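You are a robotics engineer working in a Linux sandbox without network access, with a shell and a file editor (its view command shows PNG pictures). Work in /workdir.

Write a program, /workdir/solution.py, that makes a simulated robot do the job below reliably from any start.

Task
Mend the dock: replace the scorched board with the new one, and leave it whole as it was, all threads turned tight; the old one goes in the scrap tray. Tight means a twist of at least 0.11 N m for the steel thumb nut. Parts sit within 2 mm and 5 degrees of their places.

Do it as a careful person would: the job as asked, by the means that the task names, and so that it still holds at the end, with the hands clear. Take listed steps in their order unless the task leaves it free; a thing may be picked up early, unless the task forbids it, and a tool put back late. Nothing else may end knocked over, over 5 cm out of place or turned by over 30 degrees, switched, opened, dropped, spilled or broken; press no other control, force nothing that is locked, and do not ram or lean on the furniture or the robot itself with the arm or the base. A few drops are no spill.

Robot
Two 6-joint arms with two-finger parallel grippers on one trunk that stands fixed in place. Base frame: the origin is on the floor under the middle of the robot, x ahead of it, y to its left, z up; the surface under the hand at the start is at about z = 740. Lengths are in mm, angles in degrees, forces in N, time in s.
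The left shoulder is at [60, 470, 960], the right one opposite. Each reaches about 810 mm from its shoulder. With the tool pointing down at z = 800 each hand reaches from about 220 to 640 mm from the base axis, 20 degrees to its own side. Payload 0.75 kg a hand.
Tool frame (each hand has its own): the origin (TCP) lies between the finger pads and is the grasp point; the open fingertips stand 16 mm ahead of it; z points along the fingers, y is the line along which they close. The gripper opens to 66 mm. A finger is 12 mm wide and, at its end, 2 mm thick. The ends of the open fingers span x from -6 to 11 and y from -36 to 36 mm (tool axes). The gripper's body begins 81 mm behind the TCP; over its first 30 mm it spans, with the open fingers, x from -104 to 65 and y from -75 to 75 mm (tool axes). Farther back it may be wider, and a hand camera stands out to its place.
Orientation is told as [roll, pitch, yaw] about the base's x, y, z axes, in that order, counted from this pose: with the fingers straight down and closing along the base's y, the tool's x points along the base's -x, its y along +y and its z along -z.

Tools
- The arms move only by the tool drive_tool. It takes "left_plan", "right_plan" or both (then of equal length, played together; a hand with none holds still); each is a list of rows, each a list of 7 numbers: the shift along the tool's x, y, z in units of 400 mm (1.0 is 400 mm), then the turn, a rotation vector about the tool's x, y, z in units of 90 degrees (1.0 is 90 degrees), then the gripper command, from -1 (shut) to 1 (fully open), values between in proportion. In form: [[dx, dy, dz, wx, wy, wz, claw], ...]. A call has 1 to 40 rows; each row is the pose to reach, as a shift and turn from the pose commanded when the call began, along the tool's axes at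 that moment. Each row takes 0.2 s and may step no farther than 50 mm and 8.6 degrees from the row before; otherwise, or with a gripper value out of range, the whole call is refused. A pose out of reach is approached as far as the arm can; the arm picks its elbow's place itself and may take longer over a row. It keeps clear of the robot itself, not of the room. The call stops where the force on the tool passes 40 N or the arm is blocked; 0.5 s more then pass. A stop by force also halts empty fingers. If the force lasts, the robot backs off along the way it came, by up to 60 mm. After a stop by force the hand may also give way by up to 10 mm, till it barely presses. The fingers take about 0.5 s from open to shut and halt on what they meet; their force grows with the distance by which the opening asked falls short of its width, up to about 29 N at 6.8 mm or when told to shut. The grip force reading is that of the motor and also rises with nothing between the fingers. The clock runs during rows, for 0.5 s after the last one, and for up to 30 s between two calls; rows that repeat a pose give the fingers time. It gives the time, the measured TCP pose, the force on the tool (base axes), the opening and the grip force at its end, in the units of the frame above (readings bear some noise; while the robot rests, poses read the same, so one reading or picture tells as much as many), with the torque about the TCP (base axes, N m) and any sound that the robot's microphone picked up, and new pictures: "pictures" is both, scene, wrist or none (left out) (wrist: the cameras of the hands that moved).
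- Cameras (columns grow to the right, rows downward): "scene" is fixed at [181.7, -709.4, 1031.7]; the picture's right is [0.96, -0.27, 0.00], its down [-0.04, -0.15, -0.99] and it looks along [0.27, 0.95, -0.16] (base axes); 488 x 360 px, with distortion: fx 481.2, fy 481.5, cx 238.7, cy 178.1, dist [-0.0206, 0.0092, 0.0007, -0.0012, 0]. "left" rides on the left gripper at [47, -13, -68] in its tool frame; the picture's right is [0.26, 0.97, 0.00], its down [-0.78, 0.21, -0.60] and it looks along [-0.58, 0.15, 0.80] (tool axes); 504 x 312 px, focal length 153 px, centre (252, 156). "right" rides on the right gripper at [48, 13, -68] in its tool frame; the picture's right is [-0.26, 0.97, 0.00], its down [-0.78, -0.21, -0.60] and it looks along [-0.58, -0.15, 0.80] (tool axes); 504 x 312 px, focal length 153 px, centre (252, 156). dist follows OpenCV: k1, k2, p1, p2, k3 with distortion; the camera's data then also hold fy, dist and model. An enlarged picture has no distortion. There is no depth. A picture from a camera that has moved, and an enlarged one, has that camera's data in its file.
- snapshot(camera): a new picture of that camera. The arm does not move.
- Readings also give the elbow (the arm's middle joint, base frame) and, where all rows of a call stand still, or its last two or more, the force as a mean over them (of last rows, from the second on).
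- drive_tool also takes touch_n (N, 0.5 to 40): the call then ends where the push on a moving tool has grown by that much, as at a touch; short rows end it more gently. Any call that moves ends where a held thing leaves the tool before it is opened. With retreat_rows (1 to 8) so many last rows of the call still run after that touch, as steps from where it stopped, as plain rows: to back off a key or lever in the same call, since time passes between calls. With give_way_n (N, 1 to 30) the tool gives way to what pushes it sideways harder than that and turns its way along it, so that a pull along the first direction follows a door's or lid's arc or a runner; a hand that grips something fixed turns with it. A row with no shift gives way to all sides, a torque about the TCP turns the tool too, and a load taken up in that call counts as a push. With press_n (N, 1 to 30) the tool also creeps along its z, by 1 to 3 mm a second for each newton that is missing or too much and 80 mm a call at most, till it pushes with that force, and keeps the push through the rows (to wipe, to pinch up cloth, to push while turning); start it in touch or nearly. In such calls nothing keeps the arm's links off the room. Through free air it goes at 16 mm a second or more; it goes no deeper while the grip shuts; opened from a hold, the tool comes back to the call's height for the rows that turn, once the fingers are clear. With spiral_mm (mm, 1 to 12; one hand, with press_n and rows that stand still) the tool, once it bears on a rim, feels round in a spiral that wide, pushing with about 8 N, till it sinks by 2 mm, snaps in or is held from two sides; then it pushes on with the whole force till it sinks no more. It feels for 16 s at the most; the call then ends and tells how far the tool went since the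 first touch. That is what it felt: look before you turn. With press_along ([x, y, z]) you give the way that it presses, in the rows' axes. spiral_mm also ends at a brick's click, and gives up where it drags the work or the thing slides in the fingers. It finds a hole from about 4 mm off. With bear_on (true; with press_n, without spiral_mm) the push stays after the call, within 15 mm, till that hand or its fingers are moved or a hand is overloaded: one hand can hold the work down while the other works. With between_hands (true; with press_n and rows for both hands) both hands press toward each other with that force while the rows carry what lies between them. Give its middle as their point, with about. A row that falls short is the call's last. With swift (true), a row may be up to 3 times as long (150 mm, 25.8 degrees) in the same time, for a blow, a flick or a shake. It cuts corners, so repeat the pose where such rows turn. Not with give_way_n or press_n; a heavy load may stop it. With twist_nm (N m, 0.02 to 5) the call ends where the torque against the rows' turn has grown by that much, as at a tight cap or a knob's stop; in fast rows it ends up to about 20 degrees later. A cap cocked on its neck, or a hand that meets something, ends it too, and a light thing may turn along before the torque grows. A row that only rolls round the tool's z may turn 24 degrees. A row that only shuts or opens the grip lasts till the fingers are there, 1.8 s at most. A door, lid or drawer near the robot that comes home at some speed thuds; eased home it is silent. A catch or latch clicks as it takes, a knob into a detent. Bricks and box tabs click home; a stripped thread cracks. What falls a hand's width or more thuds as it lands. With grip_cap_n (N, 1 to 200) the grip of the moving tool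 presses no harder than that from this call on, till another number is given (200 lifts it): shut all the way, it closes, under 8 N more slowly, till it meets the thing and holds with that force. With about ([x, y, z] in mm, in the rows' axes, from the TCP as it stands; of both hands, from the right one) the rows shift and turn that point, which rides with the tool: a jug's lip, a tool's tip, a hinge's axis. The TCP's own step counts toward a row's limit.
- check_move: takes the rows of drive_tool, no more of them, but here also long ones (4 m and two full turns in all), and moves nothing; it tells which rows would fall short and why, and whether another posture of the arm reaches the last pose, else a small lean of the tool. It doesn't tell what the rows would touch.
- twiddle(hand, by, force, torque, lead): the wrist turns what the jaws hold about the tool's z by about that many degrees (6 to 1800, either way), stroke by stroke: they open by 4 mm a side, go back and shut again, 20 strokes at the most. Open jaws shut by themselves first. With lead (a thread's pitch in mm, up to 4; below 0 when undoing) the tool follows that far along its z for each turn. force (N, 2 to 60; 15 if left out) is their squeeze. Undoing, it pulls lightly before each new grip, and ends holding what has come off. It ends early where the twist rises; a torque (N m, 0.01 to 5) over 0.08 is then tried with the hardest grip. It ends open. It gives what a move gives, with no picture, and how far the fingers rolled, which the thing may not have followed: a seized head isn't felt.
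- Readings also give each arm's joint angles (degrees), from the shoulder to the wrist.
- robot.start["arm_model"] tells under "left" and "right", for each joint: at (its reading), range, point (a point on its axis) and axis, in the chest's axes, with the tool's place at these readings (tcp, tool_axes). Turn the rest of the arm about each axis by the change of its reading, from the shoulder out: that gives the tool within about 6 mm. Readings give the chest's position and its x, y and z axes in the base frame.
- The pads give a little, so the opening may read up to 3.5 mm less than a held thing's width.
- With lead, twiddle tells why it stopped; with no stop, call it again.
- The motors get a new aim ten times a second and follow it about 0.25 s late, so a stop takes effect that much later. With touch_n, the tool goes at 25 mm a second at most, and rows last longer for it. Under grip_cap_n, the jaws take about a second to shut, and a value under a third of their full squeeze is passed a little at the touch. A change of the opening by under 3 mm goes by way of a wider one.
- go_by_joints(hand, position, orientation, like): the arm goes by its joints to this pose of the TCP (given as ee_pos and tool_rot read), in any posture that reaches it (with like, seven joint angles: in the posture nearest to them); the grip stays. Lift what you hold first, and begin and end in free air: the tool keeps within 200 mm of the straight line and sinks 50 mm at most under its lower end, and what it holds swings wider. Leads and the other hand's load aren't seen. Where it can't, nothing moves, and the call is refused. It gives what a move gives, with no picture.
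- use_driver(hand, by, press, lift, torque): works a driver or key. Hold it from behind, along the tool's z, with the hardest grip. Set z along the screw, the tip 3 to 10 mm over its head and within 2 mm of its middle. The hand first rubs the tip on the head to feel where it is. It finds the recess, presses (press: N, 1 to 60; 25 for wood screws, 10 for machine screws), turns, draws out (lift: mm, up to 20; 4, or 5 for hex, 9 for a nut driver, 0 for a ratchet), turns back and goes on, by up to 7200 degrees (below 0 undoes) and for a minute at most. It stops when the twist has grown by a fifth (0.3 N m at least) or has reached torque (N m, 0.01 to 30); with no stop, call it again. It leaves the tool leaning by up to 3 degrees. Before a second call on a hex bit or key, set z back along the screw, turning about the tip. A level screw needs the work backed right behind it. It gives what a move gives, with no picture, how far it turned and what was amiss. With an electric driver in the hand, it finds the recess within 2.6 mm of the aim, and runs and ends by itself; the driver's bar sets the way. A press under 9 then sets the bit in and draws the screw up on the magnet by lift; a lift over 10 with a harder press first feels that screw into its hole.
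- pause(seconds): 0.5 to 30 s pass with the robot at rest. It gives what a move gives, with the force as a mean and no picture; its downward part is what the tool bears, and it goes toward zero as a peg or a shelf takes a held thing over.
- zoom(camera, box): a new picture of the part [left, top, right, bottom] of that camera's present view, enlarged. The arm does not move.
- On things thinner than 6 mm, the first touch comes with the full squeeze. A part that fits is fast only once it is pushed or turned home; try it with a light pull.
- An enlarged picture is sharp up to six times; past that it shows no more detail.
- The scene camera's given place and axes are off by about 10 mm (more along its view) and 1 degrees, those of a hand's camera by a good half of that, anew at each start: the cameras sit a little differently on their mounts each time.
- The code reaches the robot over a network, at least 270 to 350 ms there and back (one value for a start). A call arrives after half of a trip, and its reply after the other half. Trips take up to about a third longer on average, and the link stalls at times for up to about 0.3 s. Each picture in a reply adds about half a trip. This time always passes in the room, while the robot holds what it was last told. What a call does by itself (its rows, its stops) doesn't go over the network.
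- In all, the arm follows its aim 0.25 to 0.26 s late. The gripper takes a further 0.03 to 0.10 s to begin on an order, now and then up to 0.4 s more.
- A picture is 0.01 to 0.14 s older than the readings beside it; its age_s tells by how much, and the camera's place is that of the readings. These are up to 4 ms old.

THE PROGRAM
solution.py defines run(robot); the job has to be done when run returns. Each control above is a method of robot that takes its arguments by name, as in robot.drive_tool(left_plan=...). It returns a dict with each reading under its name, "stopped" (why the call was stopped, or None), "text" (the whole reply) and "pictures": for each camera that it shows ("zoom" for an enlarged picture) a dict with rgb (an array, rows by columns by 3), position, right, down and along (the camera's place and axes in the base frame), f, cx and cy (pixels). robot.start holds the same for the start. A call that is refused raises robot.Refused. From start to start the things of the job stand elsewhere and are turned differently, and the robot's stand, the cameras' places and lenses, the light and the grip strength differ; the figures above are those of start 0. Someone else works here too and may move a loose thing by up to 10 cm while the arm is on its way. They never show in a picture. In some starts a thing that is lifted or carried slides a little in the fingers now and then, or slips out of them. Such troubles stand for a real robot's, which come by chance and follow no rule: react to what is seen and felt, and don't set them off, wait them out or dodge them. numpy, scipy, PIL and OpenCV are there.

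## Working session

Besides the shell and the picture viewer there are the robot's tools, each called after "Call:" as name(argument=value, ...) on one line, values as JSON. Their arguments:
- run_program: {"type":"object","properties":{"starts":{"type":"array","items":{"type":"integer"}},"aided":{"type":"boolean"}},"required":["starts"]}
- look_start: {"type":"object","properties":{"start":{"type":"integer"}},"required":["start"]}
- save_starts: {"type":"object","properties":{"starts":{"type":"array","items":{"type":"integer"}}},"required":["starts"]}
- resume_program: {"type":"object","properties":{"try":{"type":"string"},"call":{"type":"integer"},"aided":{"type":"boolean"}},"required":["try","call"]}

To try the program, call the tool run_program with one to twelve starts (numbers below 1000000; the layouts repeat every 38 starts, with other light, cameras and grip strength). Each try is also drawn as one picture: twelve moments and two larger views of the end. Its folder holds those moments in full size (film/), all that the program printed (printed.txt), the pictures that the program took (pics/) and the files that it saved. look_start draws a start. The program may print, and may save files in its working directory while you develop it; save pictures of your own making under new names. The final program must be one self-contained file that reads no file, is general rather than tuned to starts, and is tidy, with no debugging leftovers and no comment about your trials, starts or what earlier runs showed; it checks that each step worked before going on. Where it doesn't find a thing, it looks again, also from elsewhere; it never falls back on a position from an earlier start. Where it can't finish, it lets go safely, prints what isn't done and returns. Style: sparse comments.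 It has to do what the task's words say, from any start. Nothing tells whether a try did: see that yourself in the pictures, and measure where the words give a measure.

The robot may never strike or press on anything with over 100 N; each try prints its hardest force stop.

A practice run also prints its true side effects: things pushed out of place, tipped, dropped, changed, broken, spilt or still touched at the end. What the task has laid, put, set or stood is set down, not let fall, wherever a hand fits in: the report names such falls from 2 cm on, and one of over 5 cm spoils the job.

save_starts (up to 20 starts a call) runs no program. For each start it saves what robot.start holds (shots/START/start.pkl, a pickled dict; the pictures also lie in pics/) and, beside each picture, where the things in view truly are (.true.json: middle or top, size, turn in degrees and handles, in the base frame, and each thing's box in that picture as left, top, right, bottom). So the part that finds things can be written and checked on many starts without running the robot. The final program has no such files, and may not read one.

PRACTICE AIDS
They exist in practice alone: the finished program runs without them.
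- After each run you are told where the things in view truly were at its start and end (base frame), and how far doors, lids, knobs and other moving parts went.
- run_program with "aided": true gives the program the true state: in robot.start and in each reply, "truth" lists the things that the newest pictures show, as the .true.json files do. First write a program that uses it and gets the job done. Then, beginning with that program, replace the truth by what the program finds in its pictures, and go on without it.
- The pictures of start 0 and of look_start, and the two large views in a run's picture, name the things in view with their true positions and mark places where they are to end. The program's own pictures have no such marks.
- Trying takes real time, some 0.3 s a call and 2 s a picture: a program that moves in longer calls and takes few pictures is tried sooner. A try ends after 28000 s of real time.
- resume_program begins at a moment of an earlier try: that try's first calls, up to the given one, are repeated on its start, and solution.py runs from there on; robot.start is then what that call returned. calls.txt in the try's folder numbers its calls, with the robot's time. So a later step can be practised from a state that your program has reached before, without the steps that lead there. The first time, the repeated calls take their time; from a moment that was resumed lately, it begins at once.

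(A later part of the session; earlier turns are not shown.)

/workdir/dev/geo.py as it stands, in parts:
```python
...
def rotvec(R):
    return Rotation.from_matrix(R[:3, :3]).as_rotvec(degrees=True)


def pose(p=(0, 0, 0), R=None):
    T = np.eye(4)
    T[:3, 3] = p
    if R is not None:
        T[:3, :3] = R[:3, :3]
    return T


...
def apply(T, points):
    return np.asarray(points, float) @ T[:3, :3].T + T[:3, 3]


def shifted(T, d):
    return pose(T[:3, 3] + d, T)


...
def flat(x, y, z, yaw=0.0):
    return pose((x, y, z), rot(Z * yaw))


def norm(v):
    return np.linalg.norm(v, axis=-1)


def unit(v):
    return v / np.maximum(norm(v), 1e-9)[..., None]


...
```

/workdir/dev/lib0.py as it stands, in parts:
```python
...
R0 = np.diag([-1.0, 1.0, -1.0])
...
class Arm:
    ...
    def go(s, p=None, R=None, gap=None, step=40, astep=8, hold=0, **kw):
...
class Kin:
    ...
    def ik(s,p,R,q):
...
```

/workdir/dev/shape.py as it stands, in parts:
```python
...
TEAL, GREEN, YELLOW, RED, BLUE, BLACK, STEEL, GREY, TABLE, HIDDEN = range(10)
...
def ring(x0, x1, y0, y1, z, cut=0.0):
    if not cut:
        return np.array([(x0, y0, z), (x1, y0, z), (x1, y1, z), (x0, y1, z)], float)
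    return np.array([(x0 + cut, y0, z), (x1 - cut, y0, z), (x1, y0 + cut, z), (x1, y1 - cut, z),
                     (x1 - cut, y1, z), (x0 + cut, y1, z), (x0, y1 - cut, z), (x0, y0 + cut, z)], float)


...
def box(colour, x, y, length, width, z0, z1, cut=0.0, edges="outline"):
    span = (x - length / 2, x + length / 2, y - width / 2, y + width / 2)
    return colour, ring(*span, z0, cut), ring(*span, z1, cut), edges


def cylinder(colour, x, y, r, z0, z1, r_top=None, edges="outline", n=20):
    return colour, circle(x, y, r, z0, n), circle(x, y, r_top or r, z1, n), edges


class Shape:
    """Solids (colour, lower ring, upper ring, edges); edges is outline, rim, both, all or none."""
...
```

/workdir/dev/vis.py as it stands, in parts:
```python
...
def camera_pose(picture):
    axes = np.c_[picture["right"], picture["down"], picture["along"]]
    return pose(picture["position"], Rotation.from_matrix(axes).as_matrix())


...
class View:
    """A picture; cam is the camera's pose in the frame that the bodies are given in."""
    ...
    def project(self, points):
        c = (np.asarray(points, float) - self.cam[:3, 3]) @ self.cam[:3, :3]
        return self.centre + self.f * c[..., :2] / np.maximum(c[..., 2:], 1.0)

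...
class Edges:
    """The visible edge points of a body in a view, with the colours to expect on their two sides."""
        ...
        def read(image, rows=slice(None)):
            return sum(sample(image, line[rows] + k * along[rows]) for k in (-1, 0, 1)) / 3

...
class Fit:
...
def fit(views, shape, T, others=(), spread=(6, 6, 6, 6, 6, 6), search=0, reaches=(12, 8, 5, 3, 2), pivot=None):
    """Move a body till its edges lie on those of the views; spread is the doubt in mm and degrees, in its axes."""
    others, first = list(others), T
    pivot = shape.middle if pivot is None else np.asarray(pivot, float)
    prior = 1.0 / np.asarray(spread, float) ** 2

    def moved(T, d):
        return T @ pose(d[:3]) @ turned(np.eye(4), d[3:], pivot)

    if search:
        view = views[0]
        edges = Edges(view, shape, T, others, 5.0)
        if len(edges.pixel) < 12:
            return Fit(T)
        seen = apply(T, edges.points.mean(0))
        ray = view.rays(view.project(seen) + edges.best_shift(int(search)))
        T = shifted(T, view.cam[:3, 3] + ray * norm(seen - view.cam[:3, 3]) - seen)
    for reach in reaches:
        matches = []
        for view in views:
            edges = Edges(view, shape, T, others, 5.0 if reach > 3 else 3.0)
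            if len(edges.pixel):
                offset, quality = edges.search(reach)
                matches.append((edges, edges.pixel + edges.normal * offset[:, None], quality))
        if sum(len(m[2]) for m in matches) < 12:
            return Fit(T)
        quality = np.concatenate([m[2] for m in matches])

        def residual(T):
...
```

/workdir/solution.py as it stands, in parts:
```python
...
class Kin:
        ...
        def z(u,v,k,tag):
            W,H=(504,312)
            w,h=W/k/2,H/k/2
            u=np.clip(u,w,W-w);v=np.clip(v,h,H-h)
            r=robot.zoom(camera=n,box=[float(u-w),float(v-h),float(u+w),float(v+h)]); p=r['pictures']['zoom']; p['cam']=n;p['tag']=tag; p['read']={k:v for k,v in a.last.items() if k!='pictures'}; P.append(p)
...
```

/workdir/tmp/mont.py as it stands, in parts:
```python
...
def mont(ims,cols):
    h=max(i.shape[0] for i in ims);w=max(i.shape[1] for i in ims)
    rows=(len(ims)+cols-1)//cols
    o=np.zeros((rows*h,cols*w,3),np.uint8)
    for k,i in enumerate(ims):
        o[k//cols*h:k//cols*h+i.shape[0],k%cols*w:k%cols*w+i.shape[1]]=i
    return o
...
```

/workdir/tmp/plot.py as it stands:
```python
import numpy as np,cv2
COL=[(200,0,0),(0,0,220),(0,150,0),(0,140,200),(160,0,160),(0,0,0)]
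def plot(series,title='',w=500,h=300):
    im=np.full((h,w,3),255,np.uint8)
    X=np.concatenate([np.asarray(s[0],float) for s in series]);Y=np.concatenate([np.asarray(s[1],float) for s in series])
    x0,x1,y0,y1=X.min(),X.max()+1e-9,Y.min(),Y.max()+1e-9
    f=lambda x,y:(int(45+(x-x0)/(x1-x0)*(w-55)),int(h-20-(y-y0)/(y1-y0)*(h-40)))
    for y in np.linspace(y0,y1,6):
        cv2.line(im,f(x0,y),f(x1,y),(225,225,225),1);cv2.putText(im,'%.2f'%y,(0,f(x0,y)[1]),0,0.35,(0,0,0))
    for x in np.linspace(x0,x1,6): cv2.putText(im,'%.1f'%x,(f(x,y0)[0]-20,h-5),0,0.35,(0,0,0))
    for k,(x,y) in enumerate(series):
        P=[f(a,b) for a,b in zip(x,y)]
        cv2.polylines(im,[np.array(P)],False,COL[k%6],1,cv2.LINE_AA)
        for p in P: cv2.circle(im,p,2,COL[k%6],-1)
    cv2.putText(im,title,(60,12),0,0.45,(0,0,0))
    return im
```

```bash
cd /workdir; python3 - <<'E'
import pickle,numpy as np
np.set_printoptions(precision=2,suppress=True,linewidth=200)
L=pickle.load(open(f'runs/006_start38/L.pkl','rb'))
for l in [l for l in L if l[0]=='j5'][:22]+[l for l in L if l[0]=='j4'][:26]: print(l[0],l[1],l[2]-L[0][2],np.delete(l[8],2)-L[0][2],l[5]-l[4],l[6],l[7])
E
cat dev/lib0.py > solution.py; cat >> solution.py <<'E'
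def run(robot):
    a=Arm(robot,'left'); K=Kin(robot.start,'left')
    a.cR=R0.copy()
    L=[]
    a.show=lambda t:None
    def qm(): return K.ik(a.p,a.R,np.delete(a.last['left_joint angles'],2))
    def log(tag):
        qc=K.ik(a.cp,a.cR,qm())
        L.append((tag,a.last['time'],qc,qm(),a.cp,a.p,a.last['left_contact_force'],a.last['left_wrist_torque'],a.last['left_joint angles'],a.last['left_tool_rot'],a.last['stopped']))
    a.go([430,100,880]); log('go')
    a.go([430,100,860],step=5); log('go')
    for k in range(12): a.go(a.cp+[0,0,-0.01]); log('tiny')
    for k in range(12): a.go(a.cp+[0,0,-0.3]); log('0.3')
    for k in range(12): a.go(a.cp+[0,0,-1]); log('1')
    for k in range(12): a.go(a.cp+[0,0,-1],touch_n=30); log('1touch')
    a.go([430,100,880]); a.go([430,100,860],step=5); log('go')
    for k in range(12): a.go(a.cp+[0,0,-1],step=0.2); log('1slow')
    for k in range(8): a.go(a.cp+[0,0,-3],step=1); log('3')
    for k in range(8): a.go(gap=[20,30][k%2]); log('grip')
    for k in range(6):
        a.go([430,100,880]); a.go([430,100,850],step=3); log('redo')
    pickle.dump(L,open('L.pkl','wb'))
E
```

```text
j5 259.4 [ 0.   0.  -0.   0.  -0.   0.2] [ 0.11  0.5  -0.21 -0.04  0.47 -0.24] [-1.1  0.5 -3.5] [1.1, -0.1, -0.4] [-0.11, -0.07, -0.01]
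j5 260.5 [ 0.   0.  -0.   0.  -0.   0.4] [ 0.11  0.5  -0.21 -0.04  0.67  0.06] [-1.6  1.  -3.6] [-1.3, 1.8, -0.4] [-0.12, -0.07, 0.0]
j5 261.6 [ 0.  -0.   0.   0.  -0.   0.6] [ 0.11  0.5  -0.21 -0.04  0.87  0.06] [-2.1  1.5 -3.5] [-2.9, 3.0, -1.4] [-0.1, -0.07, -0.02]
j5 262.7 [ 0.  -0.   0.   0.  -0.   0.8] [ 0.11  0.5  -0.21 -0.04  0.77  0.26] [-2.   1.1 -3.4] [1.5, -1.5, -0.9] [0.08, 0.05, -0.02]
j5 263.7 [ 0. -0.  0.  0. -0.  1.] [ 0.11  0.5  -0.21 -0.04  0.77  0.26] [-2.   1.1 -3.5] [1.1, -1.6, 0.3] [0.1, 0.04, 0.0]
j5 264.9 [ 0.   0.   0.   0.  -0.   1.2] [ 0.11  0.5  -0.21  0.06  0.67  0.96] [-1.9  0.8 -3.5] [1.1, -2.3, 0.6] [0.13, 0.1, -0.02]
j5 266.0 [ 0.  -0.   0.   0.  -0.   1.4] [ 0.11  0.5  -0.31  0.06  0.97  0.96] [-2.6  1.5 -3.2] [-3.3, 3.4, -0.6] [-0.05, -0.12, 0.01]
j5 267.2 [ 0.  -0.   0.   0.  -0.   1.6] [ 0.11  0.5  -0.31  0.16  0.97  1.06] [-2.6  1.2 -3.1] [-0.8, 0.7, -0.1] [0.06, 0.01, -0.06]
j5 268.3 [ 0.  -0.   0.   0.  -0.   1.8] [ 0.11  0.5  -0.31  0.16  0.97  1.06] [-2.6  1.2 -3.1] [0.5, -0.7, -0.5] [0.14, 0.06, -0.02]
j5 269.4 [ 0. -0.  0.  0. -0.  2.] [ 0.11  0.5  -0.31  0.16  0.97  1.06] [-2.5  1.2 -3.1] [0.6, 0.1, 0.3] [0.09, 0.06, -0.01]
j5 270.4 [ 0.  -0.   0.   0.  -0.   1.8] [ 0.01  0.5  -0.31  0.16  0.97  1.06] [-2.5  1.2 -3.1] [-0.2, -0.9, 0.3] [0.1, 0.05, -0.02]
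j5 271.6 [ 0.  -0.   0.   0.  -0.   1.6] [ 0.01  0.5  -0.31  0.16  0.97  1.06] [-2.5  1.2 -3.1] [0.1, -0.3, 0.8] [0.13, 0.02, -0.03]
j5 272.6 [ 0.  -0.   0.   0.  -0.   1.4] [ 0.01  0.5  -0.31  0.16  0.97  1.06] [-2.4  1.3 -3.1] [0.3, 0.1, 1.0] [0.07, 0.05, -0.03]
j5 273.8 [ 0.   0.   0.   0.  -0.   1.2] [ 0.01  0.5  -0.31  0.26  0.87  1.06] [-2.2  0.7 -3.2] [2.1, -1.4, -1.0] [0.13, 0.07, -0.01]
j5 274.8 [-0.  0.  0.  0. -0.  1.] [ 0.01  0.5  -0.31  0.26  0.87  1.06] [-2.2  0.7 -3.2] [3.1, -2.3, -0.1] [0.06, 0.05, -0.02]
j5 275.8 [-0.  -0.   0.   0.  -0.   0.8] [ 0.01  0.5  -0.31 -0.24  0.87  0.96] [-1.6  2.  -3. ] [-2.8, 2.7, -0.2] [-0.09, -0.07, 0.02]
j5 276.9 [-0.  -0.   0.   0.  -0.   0.6] [ 0.01  0.5  -0.31 -0.14  0.97  0.66] [-1.7  1.9 -3. ] [-0.1, -0.6, 0.5] [0.12, 0.06, 0.01]
j5 278.0 [-0.  -0.   0.   0.  -0.   0.4] [ 0.01  0.5  -0.31 -0.14  0.87  0.66] [-1.7  1.8 -3. ] [-0.1, -0.9, 0.7] [0.1, 0.04, -0.02]
j5 279.1 [-0.   0.   0.   0.  -0.   0.2] [ 0.01  0.5  -0.31 -0.04  0.77  0.36] [-1.5  1.  -3.2] [3.5, -2.7, 0.3] [0.09, 0.06, -0.05]
j5 280.1 [-0. -0.  0.  0. -0. -0.] [ 0.01  0.5  -0.21 -0.04  0.77  0.36] [-1.6  1.1 -3.3] [2.3, -3.1, 1.4] [0.11, 0.11, -0.01]
j5 281.2 [-0.  -0.   0.   0.  -0.  -0.2] [ 0.01  0.5  -0.21 -0.04  1.07 -0.14] [-2.3  2.1 -3.3] [-1.3, 1.5, -1.1] [0.03, 0.01, 0.01]
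j5 282.3 [-0.  -0.   0.   0.  -0.  -0.4] [ 0.01  0.5  -0.31 -0.04  0.97 -0.34] [-2.3  1.9 -3.2] [0.2, 0.3, 0.7] [0.1, 0.04, -0.01]
j4 215.7 [ 0.   -0.    0.    0.    0.15 -0.  ] [ 0.01  0.5  -0.21  0.16  0.77 -0.34] [-2.03  0.63 -3.6 ] [-0.7, 1.7, -0.6] [-0.1, -0.07, -0.03]
j4 216.8 [ 0.   0.   0.   0.   0.3 -0. ] [ 0.01  0.5  -0.31  0.16  0.77 -0.34] [-1.66  0.26 -3.5 ] [0.9, -0.6, -0.2] [-0.07, -0.03, 0.0]
j4 217.9 [ 0.    0.   -0.    0.    0.45 -0.  ] [ 0.01  0.5  -0.21  0.16  0.87 -0.34] [-1.19  0.09 -3.41] [2.1, -1.8, -1.0] [-0.07, -0.05, 0.02]
j4 219.0 [ 0.   0.  -0.   0.   0.6 -0. ] [ 0.01  0.5  -0.21  0.16  0.87 -0.34] [-0.92 -0.18 -3.41] [2.2, -2.3, -0.1] [-0.08, -0.06, 0.0]
j4 220.1 [ 0.   -0.    0.    0.    0.75 -0.  ] [ 0.01  0.5  -0.21 -0.04  1.57 -0.34] [-2.15  1.35 -3.62] [-2.0, 2.4, -0.7] [-0.06, -0.05, 0.0]
j4 221.2 [ 0.   0.  -0.   0.   0.9 -0. ] [ 0.01  0.5  -0.21 -0.04  1.57 -0.34] [-1.68  0.98 -3.53] [-1.7, 2.4, -1.3] [-0.07, -0.05, 0.03]
j4 222.2 [ 0.    0.   -0.    0.    1.05 -0.  ] [ 0.11  0.5  -0.21 -0.04  1.57 -0.34] [-1.31  0.61 -3.53] [2.4, -2.9, 1.2] [-0.03, 0.11, 0.02]
j4 223.3 [ 0.   0.  -0.   0.   1.2 -0. ] [ 0.11  0.5  -0.21 -0.04  1.67 -0.34] [-1.24  0.44 -3.65] [0.5, -0.2, -0.3] [-0.11, -0.06, 0.03]
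j4 224.4 [ 0.    0.    0.    0.    1.35 -0.  ] [ 0.11  0.5  -0.01 -0.04  1.67 -0.34] [-1.57  0.87 -4.16] [2.9, -2.1, -0.5] [-0.04, 0.01, 0.02]
j4 225.5 [ 0.   0.   0.   0.   1.5 -0. ] [ 0.11  0.5  -0.01 -0.04  2.07 -0.34] [-2.    1.4  -4.17] [0.1, -1.0, -0.2] [-0.07, -0.08, 0.0]
j4 226.6 [ 0.   -0.    0.    0.    1.35 -0.  ] [ 0.11  0.5  -0.01 -0.04  2.17 -0.34] [-2.67  2.07 -4.06] [-1.7, 2.2, -1.1] [-0.09, -0.05, -0.02]
j4 227.6 [ 0.  -0.   0.   0.   1.2 -0. ] [ 0.11  0.5  -0.11 -0.04  2.27 -0.34] [-3.24  2.64 -3.95] [-2.2, 3.3, -1.4] [-0.12, -0.05, 0.0]
j4 228.7 [ 0.   -0.    0.    0.    1.05 -0.  ] [ 0.11  0.5  -0.11 -0.04  2.27 -0.34] [-3.51  2.91 -3.73] [-3.3, 3.6, -0.7] [-0.13, -0.05, 0.02]
j4 229.7 [ 0.   0.   0.   0.   0.9 -0. ] [ 0.11  0.5  -0.11 -0.04  1.57 -0.34] [-1.78  1.18 -3.83] [2.6, -3.6, 0.0] [0.05, 0.07, 0.01]
j4 230.9 [ 0.   -0.    0.    0.    0.75 -0.  ] [ 0.11  0.5  -0.11 -0.04  1.47 -0.34] [-2.25  1.55 -3.82] [-0.5, -0.1, 0.6] [-0.01, 0.04, 0.02]
j4 232.0 [ 0.  -0.   0.   0.   0.6 -0. ] [ 0.11  0.5  -0.11 -0.04  1.47 -0.34] [-2.52  1.92 -3.81] [-2.6, 1.6, -0.8] [-0.06, -0.06, 0.05]
j4 233.2 [ 0.   -0.    0.    0.    0.45 -0.  ] [ 0.11  0.5  -0.41 -0.04  1.57 -0.34] [-2.19  1.69 -2.41] [-2.1, 0.9, 0.3] [0.04, -0.01, -0.03]
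j4 234.2 [ 0.  -0.   0.   0.   0.3 -0. ] [ 0.11  0.5  -0.41 -0.04  1.57 -0.34] [-2.56  1.86 -2.3 ] [-1.7, 0.5, 1.0] [0.09, 0.03, -0.04]
j4 235.3 [ 0.   -0.    0.    0.    0.15 -0.  ] [ 0.11  0.5  -0.41 -0.04  1.57 -0.34] [-2.93  2.13 -2.3 ] [-1.9, 1.8, 0.2] [0.12, 0.05, -0.03]
j4 236.6 [ 0.  0. -0.  0. -0. -0.] [ 0.11  0.5  -0.41 -0.04  0.67 -0.34] [-1.1 -0.  -2.5] [1.7, -1.3, -0.1] [-0.06, 0.03, -0.02]
j4 237.7 [ 0.    0.   -0.    0.   -0.15 -0.  ] [ 0.11  0.5  -0.41 -0.04  0.67 -0.34] [-1.57  0.47 -2.5 ] [0.4, -0.9, -0.4] [-0.05, -0.07, 0.01]
j4 238.8 [ 0.  -0.   0.   0.  -0.3 -0. ] [ 0.11  0.5  -0.41 -0.04  0.97 -0.34] [-2.74  1.74 -2.6 ] [-3.8, 4.4, -0.8] [-0.11, -0.07, 0.02]
j4 240.0 [ 0.   -0.    0.    0.   -0.45 -0.  ] [ 0.11  0.5  -0.51  0.06  0.97 -0.34] [-2.91  1.71 -2.51] [-1.6, 0.6, -0.6] [0.15, 0.02, 0.02]
j4 241.1 [ 0.  -0.   0.   0.  -0.6 -0. ] [ 0.11  0.5  -0.51 -0.14  0.57 -0.34] [-1.88  1.58 -2.11] [0.7, -0.2, 0.6] [0.06, 0.1, 0.02]
j4 242.1 [ 0.   -0.    0.    0.   -0.75 -0.  ] [ 0.11  0.5  -0.51 -0.04  0.47 -0.34] [-2.05  1.55 -2.12] [-0.4, 1.1, 0.2] [0.1, 0.02, 0.01]
j4 243.2 [ 0.  -0.   0.   0.  -0.9 -0. ] [ 0.11  0.5  -0.51 -0.04  0.47 -0.34] [-2.42  1.92 -2.12] [-1.2, 0.1, 1.8] [0.1, 0.05, 0.0]
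```

Call:
run_program(starts=[0,38])

```text
start 0: the program ran to its end; ended at 125 s after 92 calls; force stops 0; side effects: none; picture: runs/008_start0/film.png
truly, at the start (base frame, mm): new board middle [465.0, -90.0, 748.0], turned -156.0 degrees; dock cover middle [380.0, 45.0, 768.0], turned -90.0 degrees; steel thumb nut middle [380.0, 100.0, 784.0], turned -90.0 degrees; steel thumb nut middle [380.0, -5.0, 784.0], turned -90.0 degrees; scrap tray top [405.0, 204.0, 744.0], turned 13.0 degrees; scrap tray middle [405.0, 204.0, 750.0], turned 13.0 degrees; dock base middle [380.0, 45.0, 766.0], turned -90.0 degrees; dock leaflet middle [655.0, -64.0, 873.0], turned -95.0 degrees; middle frame middle [490.0, -480.0, 751.0], turned -92.0 degrees
truly, at the end (base frame, mm): new board middle [465.0, -90.0, 748.0], turned -156.0 degrees; dock cover middle [380.0, 45.0, 768.0], turned -90.0 degrees; steel thumb nut middle [380.0, 100.0, 784.0], turned -90.0 degrees; steel thumb nut middle [380.0, -5.0, 784.0], turned -90.0 degrees; scrap tray top [405.0, 204.0, 744.0], turned 13.0 degrees; dock base middle [380.0, 45.0, 766.0], turned -90.0 degrees; scrap tray middle [405.0, 204.0, 750.0], turned 13.0 degrees; dock leaflet middle [655.0, -64.0, 873.0], turned -95.0 degrees; middle frame middle [490.0, -480.0, 751.0], turned -92.0 degrees

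start 38: the program ran to its end; ended at 128 s after 92 calls; force stops 0; side effects: none; picture: runs/008_start38/film.png
truly, at the start (base frame, mm): new board middle [465.0, -90.0, 748.0], turned -156.0 degrees; dock cover middle [380.0, 45.0, 768.0], turned -90.0 degrees; steel thumb nut middle [380.0, 100.0, 784.0], turned -90.0 degrees; steel thumb nut middle [380.0, -5.0, 784.0], turned -90.0 degrees; scrap tray top [405.0, 204.0, 744.0], turned 13.0 degrees; dock base middle [380.0, 45.0, 766.0], turned -90.0 degrees; scrap tray middle [405.0, 204.0, 750.0], turned 13.0 degrees; dock leaflet middle [655.0, -64.0, 873.0], turned -95.0 degrees
truly, at the end (base frame, mm): new board middle [465.0, -90.0, 748.0], turned -156.0 degrees; dock cover middle [380.0, 45.0, 768.0], turned -90.0 degrees; steel thumb nut middle [380.0, 100.0, 784.0], turned -90.0 degrees; steel thumb nut middle [380.0, -5.0, 784.0], turned -90.0 degrees; scrap tray top [405.0, 204.0, 744.0], turned 13.0 degrees; dock base middle [380.0, 45.0, 766.0], turned -90.0 degrees; scrap tray middle [405.0, 204.0, 750.0], turned 13.0 degrees; dock leaflet middle [655.0, -64.0, 873.0], turned -95.0 degrees
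```

```bash
cd /workdir; python3 - <<'E'
import pickle,numpy as np,sys,cv2
sys.path.insert(0,'tmp')
from plot import *;from mont import mont
np.set_printoptions(precision=2,suppress=True,linewidth=200)
ims=[]
for s in (0,38):
    L=pickle.load(open(f'runs/008_start{s}/L.pkl','rb'))
    E=np.array([l[5]-l[4] for l in L])@np.array([[.707,-.707,0],[.707,.707,0],[0,0,1]]).T
    n=range(len(L));ims.append(plot([(n,E[:,k]) for k in range(3)],'rad(blue) tan(red) z(green)',1500,300))
    Q=np.array([np.delete(l[8],2)-l[2] for l in L])
    ims.append(plot([(n,Q[:,k]) for k in (1,2,4)]+[(n,[(l[6][0]-l[6][1])*.0707 for l in L])],'sh(blue) el(red) wr(green) Frad/10',1500,300))
print([(i,l[0]) for i,l in enumerate(L) if l[0]!=L[i-1][0]])
cv2.imwrite('tmp/a.png',mont(ims,1))
E
```

```text
[(0, 'go'), (2, 'tiny'), (14, '0.3'), (26, '1'), (38, '1touch'), (50, 'go'), (51, '1slow'), (63, '3'), (71, 'grip'), (79, 'redo')]
```

View /workdir/tmp/a.png

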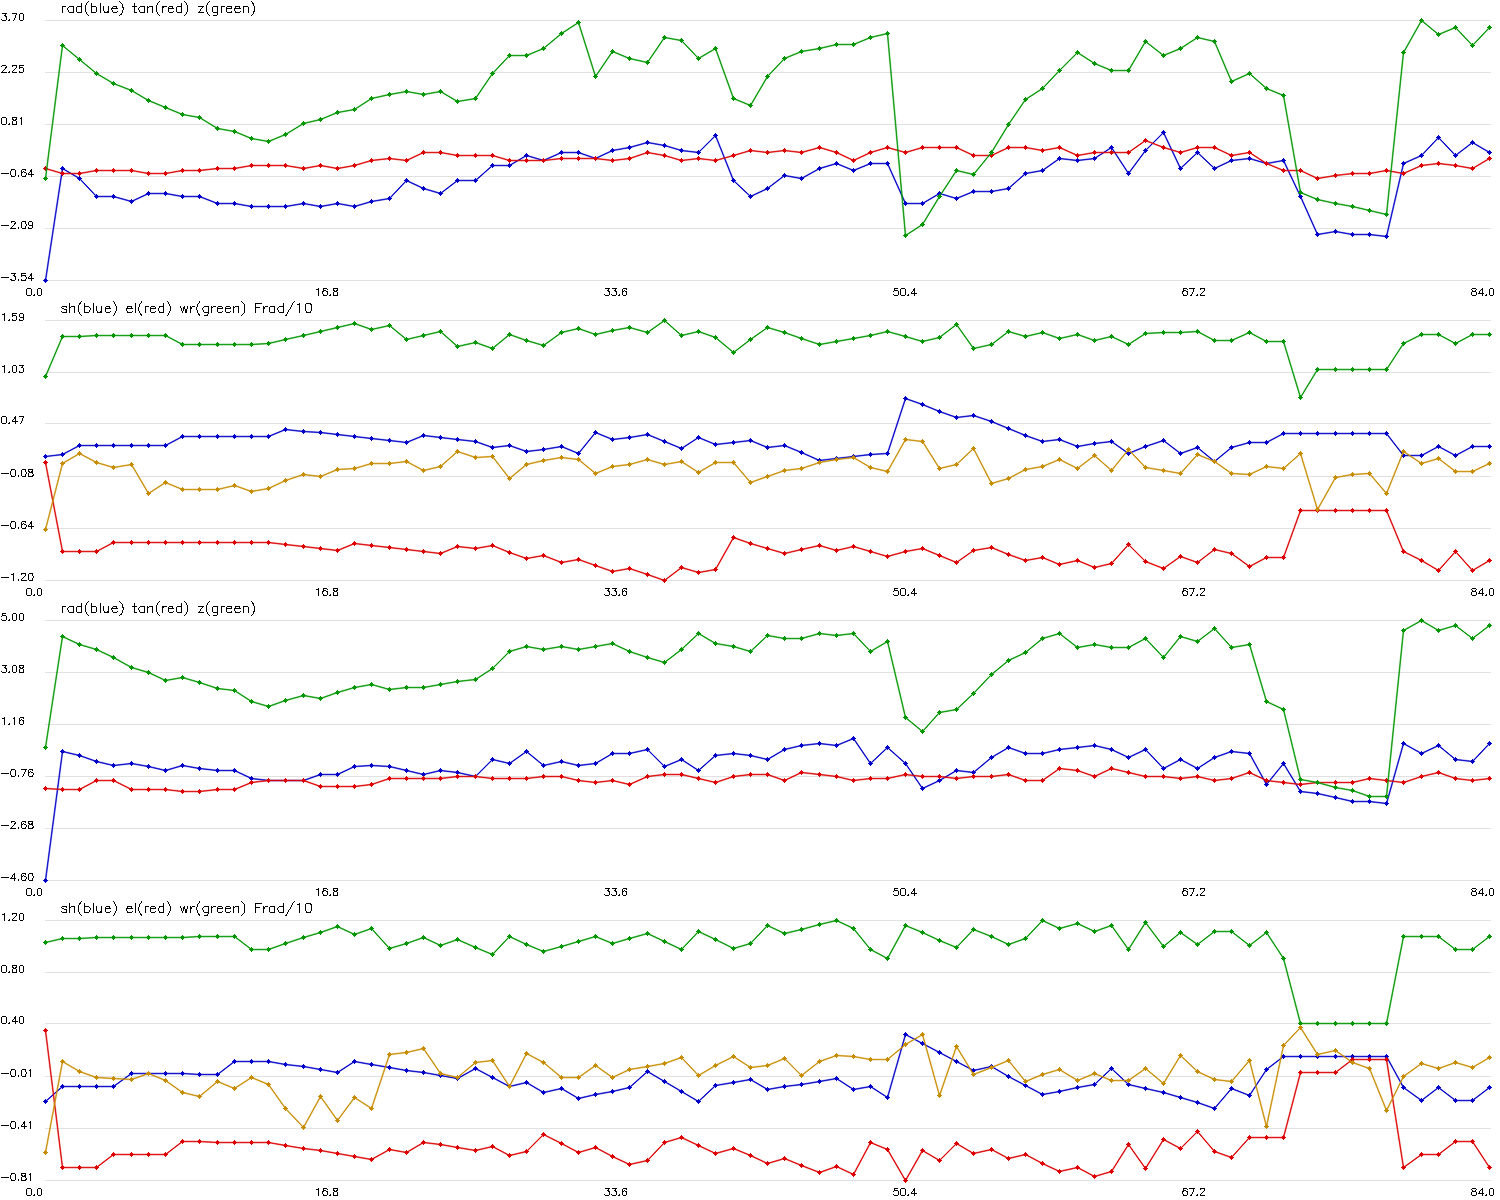

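```bash
cd /workdir/dev; python3 - <<'E'
s=open('vis.py').read()
s=s.replace('''    others, first = list(others), T
    pivot = shape.middle''','''    others, first = list(others), T
    shapes = shape if isinstance(shape, list) else [shape] * len(views)
    pivot = shapes[0].middle''')
s=s.replace("edges = Edges(view, shape, T, others, 5.0)","edges = Edges(view, shapes[0], T, others, 5.0)")
s=s.replace("        for view in views:\n            edges = Edges","        for view, shape in zip(views, shapes):\n            edges = Edges")
open('vis.py','w').write(s)
E
cat > models.py <<'E'
from vis import *  #DEV
# ---------------------------------------------------------------- the parts, measured in their own frames

TIP = 16.0
PAD_X = 3.8
STUDS = (50.0, -55.0)
COVER_TOP = 27.0
NUT_HEIGHT = 11.0


def fingers(gap):
    def section(z, side, extra=0.0):
        h = TIP - z
        r = ring(PAD_X - 4.97 - 0.3606 * h, PAD_X + 4.97 + 0.1185 * h,
                 gap / 2 - 0.1 + 0.1 * h, gap / 2 + 1.61 + 0.4503 * h + extra, z)
        r[2:, 0] += (0.074 * h, -0.074 * h)
        return r * (1, side, 1)

    solids = []
    for side in (-1, 1):
        knuckle = ring(-26, 27, gap / 2 + 4, gap / 2 + 42, -40) * (1, side, 1)
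        solids += [(BLACK, section(-22, side), section(TIP, side), "outline"),
                   (HIDDEN, section(-40, side, 2), section(-22, side), "none"),
                   (HIDDEN, knuckle - 18 * Z, knuckle, "none")]
    return Shape(solids)


def nut_solids(x=0.0, z=0.0, edges="rim"):
    top = z + NUT_HEIGHT
    return [cylinder(STEEL, x, 0, 7.5, z, top, edges=edges), cylinder(STEEL, x, 0, 2.7, top, top + 0.02, edges="rim")]


def cover_solids():
    solids = [(TEAL, ring(-64.9, 64.9, -27.95, 27.95, 0.8), ring(-64.9, 64.9, -27.8, 27.8, COVER_TOP), "both")]
    for k in (-1, 1):
        solids += [box(BLACK, -2.5, 4.05 + k * 10.5, 70, 3, 27, 32.9), box(BLACK, -2.5 + k * 33.5, 4.05, 3, 24, 27, 32.9)]
    return solids + [box(YELLOW, 6 * k - 11.5, 4.05, 2.6, 7.5, 27, 28.3) for k in range(4)]


def board_solids():
    solids = [box(GREEN, 0, 0, 82, 42, 0, 1.6, 0.8), box(YELLOW, 0, 0, 12.6, 19.7, 1.6, 15.2),
              box(BLACK, 0, 0, 21.9, 13.8, 1.6, 14.8), box(BLACK, 25, -3, 9.9, 9.9, 1.6, 3.9)]
    for x in (-35, 35):
        solids += [cylinder(YELLOW, x, 15, 3.67, 1.6, 1.62, edges="rim"), cylinder(STEEL, x, 15, 2.35, 1.6, 1.64, edges="rim")]
    for y in (0, -12):
        solids += [cylinder(BLUE, -24, y, 4.5, 1.6, 12.3, edges="none"), cylinder(STEEL, -24, y, 3.85, 12.3, 12.4, edges="rim")]
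    return solids


NUT = Shape(nut_solids(edges="both"))
COVER = Shape(cover_solids())
CLOSED_DOCK = Shape(cover_solids() + nut_solids(STUDS[0], COVER_TOP) + nut_solids(STUDS[1], COVER_TOP))
BOARD = Shape(board_solids())

E
cat > arm.py <<'E'
from models import *  #DEV
# ---------------------------------------------------------------- one arm and its camera

LOG = []  #DEV


class Failure(Exception):
    """A step did not work."""


class Arm:
    """Poses are true ones: the readings, corrected by what the hand's camera has seen of the dock."""

    def __init__(self, robot, name):
        self.robot, self.name, self.reply = robot, name, robot.start
        self.side = 1 if name == "left" else -1
        self.shoulder = np.add(robot.start["arm_model"][name]["point"][1], robot.start["chest position"])
        self.offset, self.skew = np.zeros(3), np.eye(3)
        self.command, self.lag = self.reading, np.zeros(6)
        self.goal, self.opening = self.reading, 66.0
        picture = robot.start["pictures"][name]
        self.mount = inv(self.reading) @ camera_pose(picture)
        self.lens = View(picture, self.mount)
        self.tint = None

    def get(self, key):
        return np.array(self.reply[f"{self.name}_{key}"], float)

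    @property
    def reading(self):
        return pose(self.get("ee_pos"), Rotation.from_euler("xyz", self.get("tool_rot"), degrees=True).as_matrix() @ DOWN)

    @property
    def T(self):
        T = self.reading
        return pose(T[:3, 3] + self.offset, self.skew @ T[:3, :3])

    @property
    def gap(self):
        return float(self.get("finger_gap"))

    def correct(self, T):
        """Take T as the hand's true pose now."""
        self.offset, self.skew = T[:3, 3] - self.reading[:3, 3], T[:3, :3] @ self.reading[:3, :3].T

    def aim(self, T):
        return pose(T[:3, 3] - self.offset + self.lag[:3], rot(self.lag[3:]) @ self.skew.T @ T[:3, :3])

    def row(self, aim, opening):
        d = inv(self.command) @ aim
        return [float(v) for v in (*d[:3, 3] / 400, *rotvec(d) / 90, np.clip(opening / 33 - 1, -1, 1))]

    def call(self, control, **arguments):
        self.reply = getattr(self.robot, control)(**arguments)
        LOG.append((control, self.name, {k: v for k, v in arguments.items() if "plan" not in k}, {k: v for k, v in self.reply.items() if k != "pictures"}, self.T, self.goal))  #DEV
        extra = [l for l in self.reply["text"].split("\n") if not l.startswith(("left_", "right_", "chest", "time"))]  #DEV
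        print(f"  [{len(LOG)}] {self.reply['time']} {self.name[0]} {control[:7]} at", self.T[:3, 3].round(1), "err", (self.T - self.goal)[:3, 3].round(1), rotvec(self.T @ inv(self.goal)).round(1), "F", self.get("contact_force"), "Tz", self.get("wrist_torque")[2], "gap", self.gap, self.get("grip_force"), *[e for e in extra if "joints allow" not in e])  #DEV
        return self.reply

    def resync(self):
        self.goal, self.lag = self.T, np.zeros(6)
        self.command = self.reading

    def follow(self, legs, **options):
        """Go through legs (pose, opening or None, mm a row, degrees a row, rows at least)."""
        path, here = [], self.command
        for T, opening, step, turn, least in legs:
            self.goal = T
            self.opening = self.opening if opening is None else opening
            aim = self.aim(T)
            d, w = aim[:3, 3] - here[:3, 3], rotvec(aim @ inv(here))
            n = int(max(least, np.ceil(norm(d) / step), np.ceil(norm(w) / turn)))
            path += [(pose(here[:3, 3] + d * k / n, rot(w * k / n) @ here[:3, :3]), self.opening) for k in range(1, n + 1)]
            here = aim
        for k in range(0, len(path), 40):
            part = path[k:k + 40]
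            self.call("drive_tool", **{f"{self.name}_plan": [self.row(*p) for p in part]}, **options)
            self.command = part[-1][0]
            if self.reply["stopped"] or "out of reach" in self.reply["text"]:
                self.resync()
                return False
        return True

    def move(self, T=None, opening=None, step=30.0, turn=8.0, rows=1, **options):
        return self.follow([(self.goal if T is None else T, opening, step, turn, rows)], **options)

    def error(self, point):
        return np.r_[apply(self.goal, point) - apply(self.T, point), rotvec(self.goal @ inv(self.T))]

    def settle(self, T, point=(0, 0, TIP), within=0.5, tries=6, opening=None):
        """Come down on a pose the same way each time, so that friction holds the joints alike, and learn the lag."""
        aside = np.cross(Z, unit((T[:3, 3] - self.shoulder) * (1, 1, 0)))
        for k in range(tries):
            self.follow([(shifted(T, 18 * Z + 6 * aside), opening, 25, 8, 2), (shifted(T, 12 * Z), None, 5, 8, 1),
                         (T, None, 3, 8, 1)])
            miss = self.error(point)
            if norm(miss[:2]) < within and abs(miss[2]) < 1 + 2 * within and norm(miss[3:]) < 0.6 + within:
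                return True
            if k < tries - 1:
                self.lag += self.error((0, 0, 0)) * (1.0 if norm(miss[:3]) > 1.5 else 0.7)
        return False

    def shoot(self, points=None, margin=8.0):
        """A picture of these points (tool frame), enlarged as far as they allow; its frame is the tool's."""
        self.lens.cam = self.mount
        size = self.lens.size.astype(float)
        low, high = np.zeros(2), size
        if points is not None:
            pixels = self.lens.project(points)
            low, high = np.clip(pixels.min(0) - margin, 0, size), np.clip(pixels.max(0) + margin, 0, size)
        half = size / 2 * np.clip(((high - low) / size).max(), 1 / 6, 1)
        middle = np.clip((low + high) / 2, half, size - half)
        reply = self.robot.zoom(camera=self.name, box=[float(v) for v in (*(middle - half), *(middle + half))])
        picture = reply["pictures"]["zoom"]
        LOG.append(("zoom", self.name, picture, dict(mount=self.mount, gap=self.gap, tint=self.tint, truth=reply.get("truth"), reading=self.reading), self.T, self.goal))  #DEV
        return View(picture, self.mount, self.tint)

    def hand(self):
        return [(fingers(self.gap), np.eye(4))]

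    def calibrate(self):
        """Find how the camera sits on the hand, from the outline of the fingers at two openings."""
        views, shapes = [], []
        for opening in (34, 62):
            self.move(opening=opening, rows=4)
            views.append(self.shoot([(4, -38, 30), (4, 38, 30), (-5, 0, -15)], 14))
            shapes.append(fingers(self.gap))
        best = Fit(np.eye(4))
        for start in np.vstack([np.zeros(3), 6 * np.eye(3), -6 * np.eye(3)]):
            found = fit(views, shapes, pose(start), spread=(6, 6, 6, 0.5, 0.5, 0.5), search=45,
                        reaches=(24, 18, 12, 8, 5, 3, 2, 2), pivot=self.mount[:3, 3])
            best = max(best, found, key=lambda f: f.score)
            if best.score > 0.85:
                break
        print("mount", best.score, best.T[:3, 3], rotvec(best.T))  #DEV
        if best.score > 0.7:
            self.mount = inv(best.T) @ self.mount
        return best.score > 0.7

E
cat > build.py <<'E'
import sys,re
final='--final' in sys.argv
mods=[a for a in sys.argv[1:] if not a.startswith('--')]
out=''
for m in ['geo','shape','vis','models','arm']+mods:
    t=''
    for l in open(f'/workdir/dev/{m}.py'):
        if '#DEV' in l and (final or re.match(r'from \w+ import \*',l)): continue
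        t+=l
    out+=t.strip('\n')+'\n\n\n'
open('/workdir/solution.py','w').write(out.rstrip('\n')+'\n')
compile(out,'solution.py','exec')
E
cat > e1.py <<'E'
from arm import *  #DEV
import pickle
np.set_printoptions(precision=2,suppress=True,linewidth=200)
def run(robot):
    try: job(robot)
    finally: pickle.dump(LOG,open('log.pkl','wb'))
def job(robot):
    T={t['name']:t for t in robot.start['truth'] if 'centre' in t}
    D=flat(*T['dock cover']['centre'][:2],752,-90)
    a,b=Arm(robot,'left'),Arm(robot,'right')
    b.move(pose((280,-400,980),DOWN))
    a.move(pose((D[0,3]-30,D[1,3]-120,830),rot(-50*Z)@DOWN))
    a.calibrate()
    def look(shape=CLOSED_DOCK,search=60,oth=[]):
        G=inv(a.T)@D
        v=a.shoot(apply(G,shape.points),search/4+3)
        F=fit([v],shape,G,a.hand()+[(s,inv(a.T)@t) for s,t in oth],spread=(20,20,20,6,6,6),search=search,reaches=(24,20,14,8,5,3,2))
        print('look',F.score,F.count,(a.T@F.T-D)[:3,3],rotvec(a.T@F.T@inv(D)))
        a.correct(D@inv(F.T))
    a.settle(pose(D[:3,3]+(0,0,110),DOWN),tries=1); look()
    R=rot(-40*Z)@DOWN
    N=D@pose((STUDS[1],0,COVER_TOP))
    G=pose(N[:3,3],R)@pose((-0.5,0,-TIP-1.5))
    a.settle(shifted(G,30*Z),tries=1,opening=34); look(search=20)
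    a.settle(shifted(G,14*Z)); look(search=10)
    def nut():
        g=inv(a.T)@N
        v=a.shoot(apply(g,NUT.points),10)
        F=fit([v],NUT,g,a.hand()+[(COVER,inv(a.T)@D)],spread=(1,1,5,.1,.1,.1),reaches=(20,14,8,5,3,2))
        print('nut',F.score,F.count,(a.T@F.T-N)[:3,3], F.T[:3,3],[t for t in LOG[-1][3]['truth'] or [] if 'nut' in t['name']])
    nut()
    a.move(G,step=3); nut()
    a.move(opening=0,rows=4); nut()
    for k in range(3):
        a.call('twiddle',hand='left',by=-360,lead=-0.8); a.resync()
        look(COVER,10); nut()
    for k in range(3):
        a.call('twiddle',hand='left',by=-1800,lead=-0.8); a.resync()
        look(COVER,10); nut()
        if a.gap<16: break
    a.move(shifted(a.T,25*Z),step=3); N=N@pose(30*Z); nut(); look(COVER,10)
E
python3 build.py e1
```

```text
(no output)
```

Call:
run_program(starts=[3], aided=true)

```text
start 3: the program ran to its end; ended at 367 s after 43 calls; force stops 0; side effects: dock cover is still touched; dock nut is still touched; picture: runs/009_start3/film.png
truly, at the start (base frame, mm): new board middle [263.0, 157.0, 748.0], turned 141.0 degrees; dock cover middle [380.0, 145.0, 768.0], turned -90.0 degrees; steel thumb nut middle [380.0, 200.0, 784.0], turned -90.0 degrees; steel thumb nut middle [380.0, 95.0, 784.0], turned -90.0 degrees; scrap tray top [495.0, 259.0, 744.0], turned -103.0 degrees; dock base middle [380.0, 145.0, 766.0], turned -90.0 degrees; scrap tray middle [495.0, 259.0, 750.0], turned -103.0 degrees; dock leaflet middle [689.0, 88.0, 873.0], turned -98.0 degrees
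truly, at the end (base frame, mm): new board middle [263.0, 157.0, 748.0], turned 141.0 degrees; dock cover middle [382.0, 153.0, 779.0], turned -84.0 degrees; steel thumb nut middle [374.0, 205.0, 799.0], turned -19.0 degrees; steel thumb nut middle [385.0, 101.0, 792.0], turned -84.0 degrees; scrap tray top [495.0, 259.0, 744.0], turned -103.0 degrees; dock base middle [383.0, 152.0, 777.0], turned -84.0 degrees; scrap tray middle [495.0, 259.0, 750.0], turned -103.0 degrees; middle frame middle [490.0, -380.0, 751.0], turned -92.0 degrees; dock leaflet middle [689.0, 88.0, 873.0], turned -98.0 degrees; back shell middle [495.0, -600.0, 763.0], turned -90.0 degrees; screen unit middle [620.0, -390.0, 746.0], turned -88.0 degrees
humb nut', 'centre': [380.0, 94.0, 784.0], 'size': [15.0, 15.0, 11.0], 'yaw': -90.0, 'tilt': 0, 'foot_top_z': [779.0, 790.0]}]
  [32] 303.6 l twiddle at [381.1 200.4 796.2] err [ 0.2 -1.2 -4.9] [ 0.6  1.2 -2.8] F [0.5 0.3 0.2] Tz 0.04 gap 66.0 0.0 fingers rolled: -226.0 strokes: 4
look 0.6164383561643836 270 [-0.03  0.39 -0.18] [ 0.02 -0.05 -0.03]
nut 0.5479876160990712 177 [-0.1   0.29  2.1 ] [ 0.08  0.62 15.32] [{'name': 'steel thumb nut', 'centre': [381.0, 200.0, 787.0], 'size': [15.0, 15.0, 11.0], 'yaw': -7.0, 'tilt': 0, 'foot_top_z': [781.0, 792.0]}, {'name': 'steel thumb nut', 'centre': [380.0, 95.0, 784.0], 'size': [15.0, 15.0, 11.0], 'yaw': -90.0, 'tilt': 0, 'foot_top_z': [779.0, 790.0]}]
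  [35] 358.1 l twiddle at [384.2 194.4 796.4] err [ 3.  -6.1  0.2] [ -5.5   2.7 -98.6] F [-0.6 -1.5 -1. ] Tz -0.14 gap 27.3 15.5 fingers rolled: 0.0 strokes: 0 stopped: the grip shut on nothing
look 0.9190207156308852 488 [-1.12  1.5  -0.38] [0.71 1.   1.2 ]
nut 0.5579268292682927 183 [ 0.25 -0.29  2.13] [ 4.22  6.71 15.32] [{'name': 'steel thumb nut', 'centre': [379.0, 200.0, 787.0], 'size': [15.0, 15.0, 11.0], 'yaw': -14.0, 'tilt': 0, 'foot_top_z': [782.0, 793.0]}, {'name': 'steel thumb nut', 'centre': [380.0, 95.0, 785.0], 'size': [15.0, 15.0, 11.0], 'yaw': -89.0, 'tilt': 0, 'foot_top_z': [779.0, 790.0]}]
  [38] 361.5 l twiddle at [385.8 193.6 796.1] err [ 1.7 -0.8 -0.3] [-0.7 -1.1 -1.8] F [ 0.2 -2.  -0.5] Tz -0.16 gap 26.4 17.0 fingers rolled: 0.0 strokes: 0 stopped: the jaws are shut, and hold nothing
look 0.9150943396226415 485 [-0.16  0.61 -0.09] [-0.05  0.31 -0.24]
nut 0.5792682926829268 190 [ 0.37 -0.62  2.02] [ 4.28  6.67 15.35] [{'name': 'steel thumb nut', 'centre': [380.0, 200.0, 787.0], 'size': [15.0, 15.0, 11.0], 'yaw': -16.0, 'tilt': 0, 'foot_top_z': [781.0, 792.0]}, {'name': 'steel thumb nut', 'centre': [380.0, 95.0, 784.0], 'size': [15.0, 15.0, 11.0], 'yaw': -89.0, 'tilt': 0, 'foot_top_z': [779.0, 790.0]}]
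  [41] 365.3 l drive_t at [382.  198.7 809.1] err [ -3.5   5.7 -12.1] [1.2 1.5 1.2] F [ 1.5 -2.1 -5.9] Tz 0.04 gap 25.5 30.4
nut 0.11173184357541899 40 [-1.24 -0.16  2.94] [ 3.3   1.55 -2.62] [{'name': 'steel thumb nut', 'centre': [374.0, 205.0, 799.0], 'size': [15.0, 15.0, 11.0], 'yaw': -19.0, 'tilt': 9, 'foot_top_z': [792.0, 806.0]}, {'name': 'steel thumb nut', 'centre': [385.0, 101.0, 792.0], 'size': [15.0, 15.0, 11.0], 'yaw': -84.0, 'tilt': 9, 'foot_top_z': [785.0, 799.0]}]
look 0.8348837209302326 359 [ 4.61  7.78 10.14] [ 3.01 -8.36  4.91]
```

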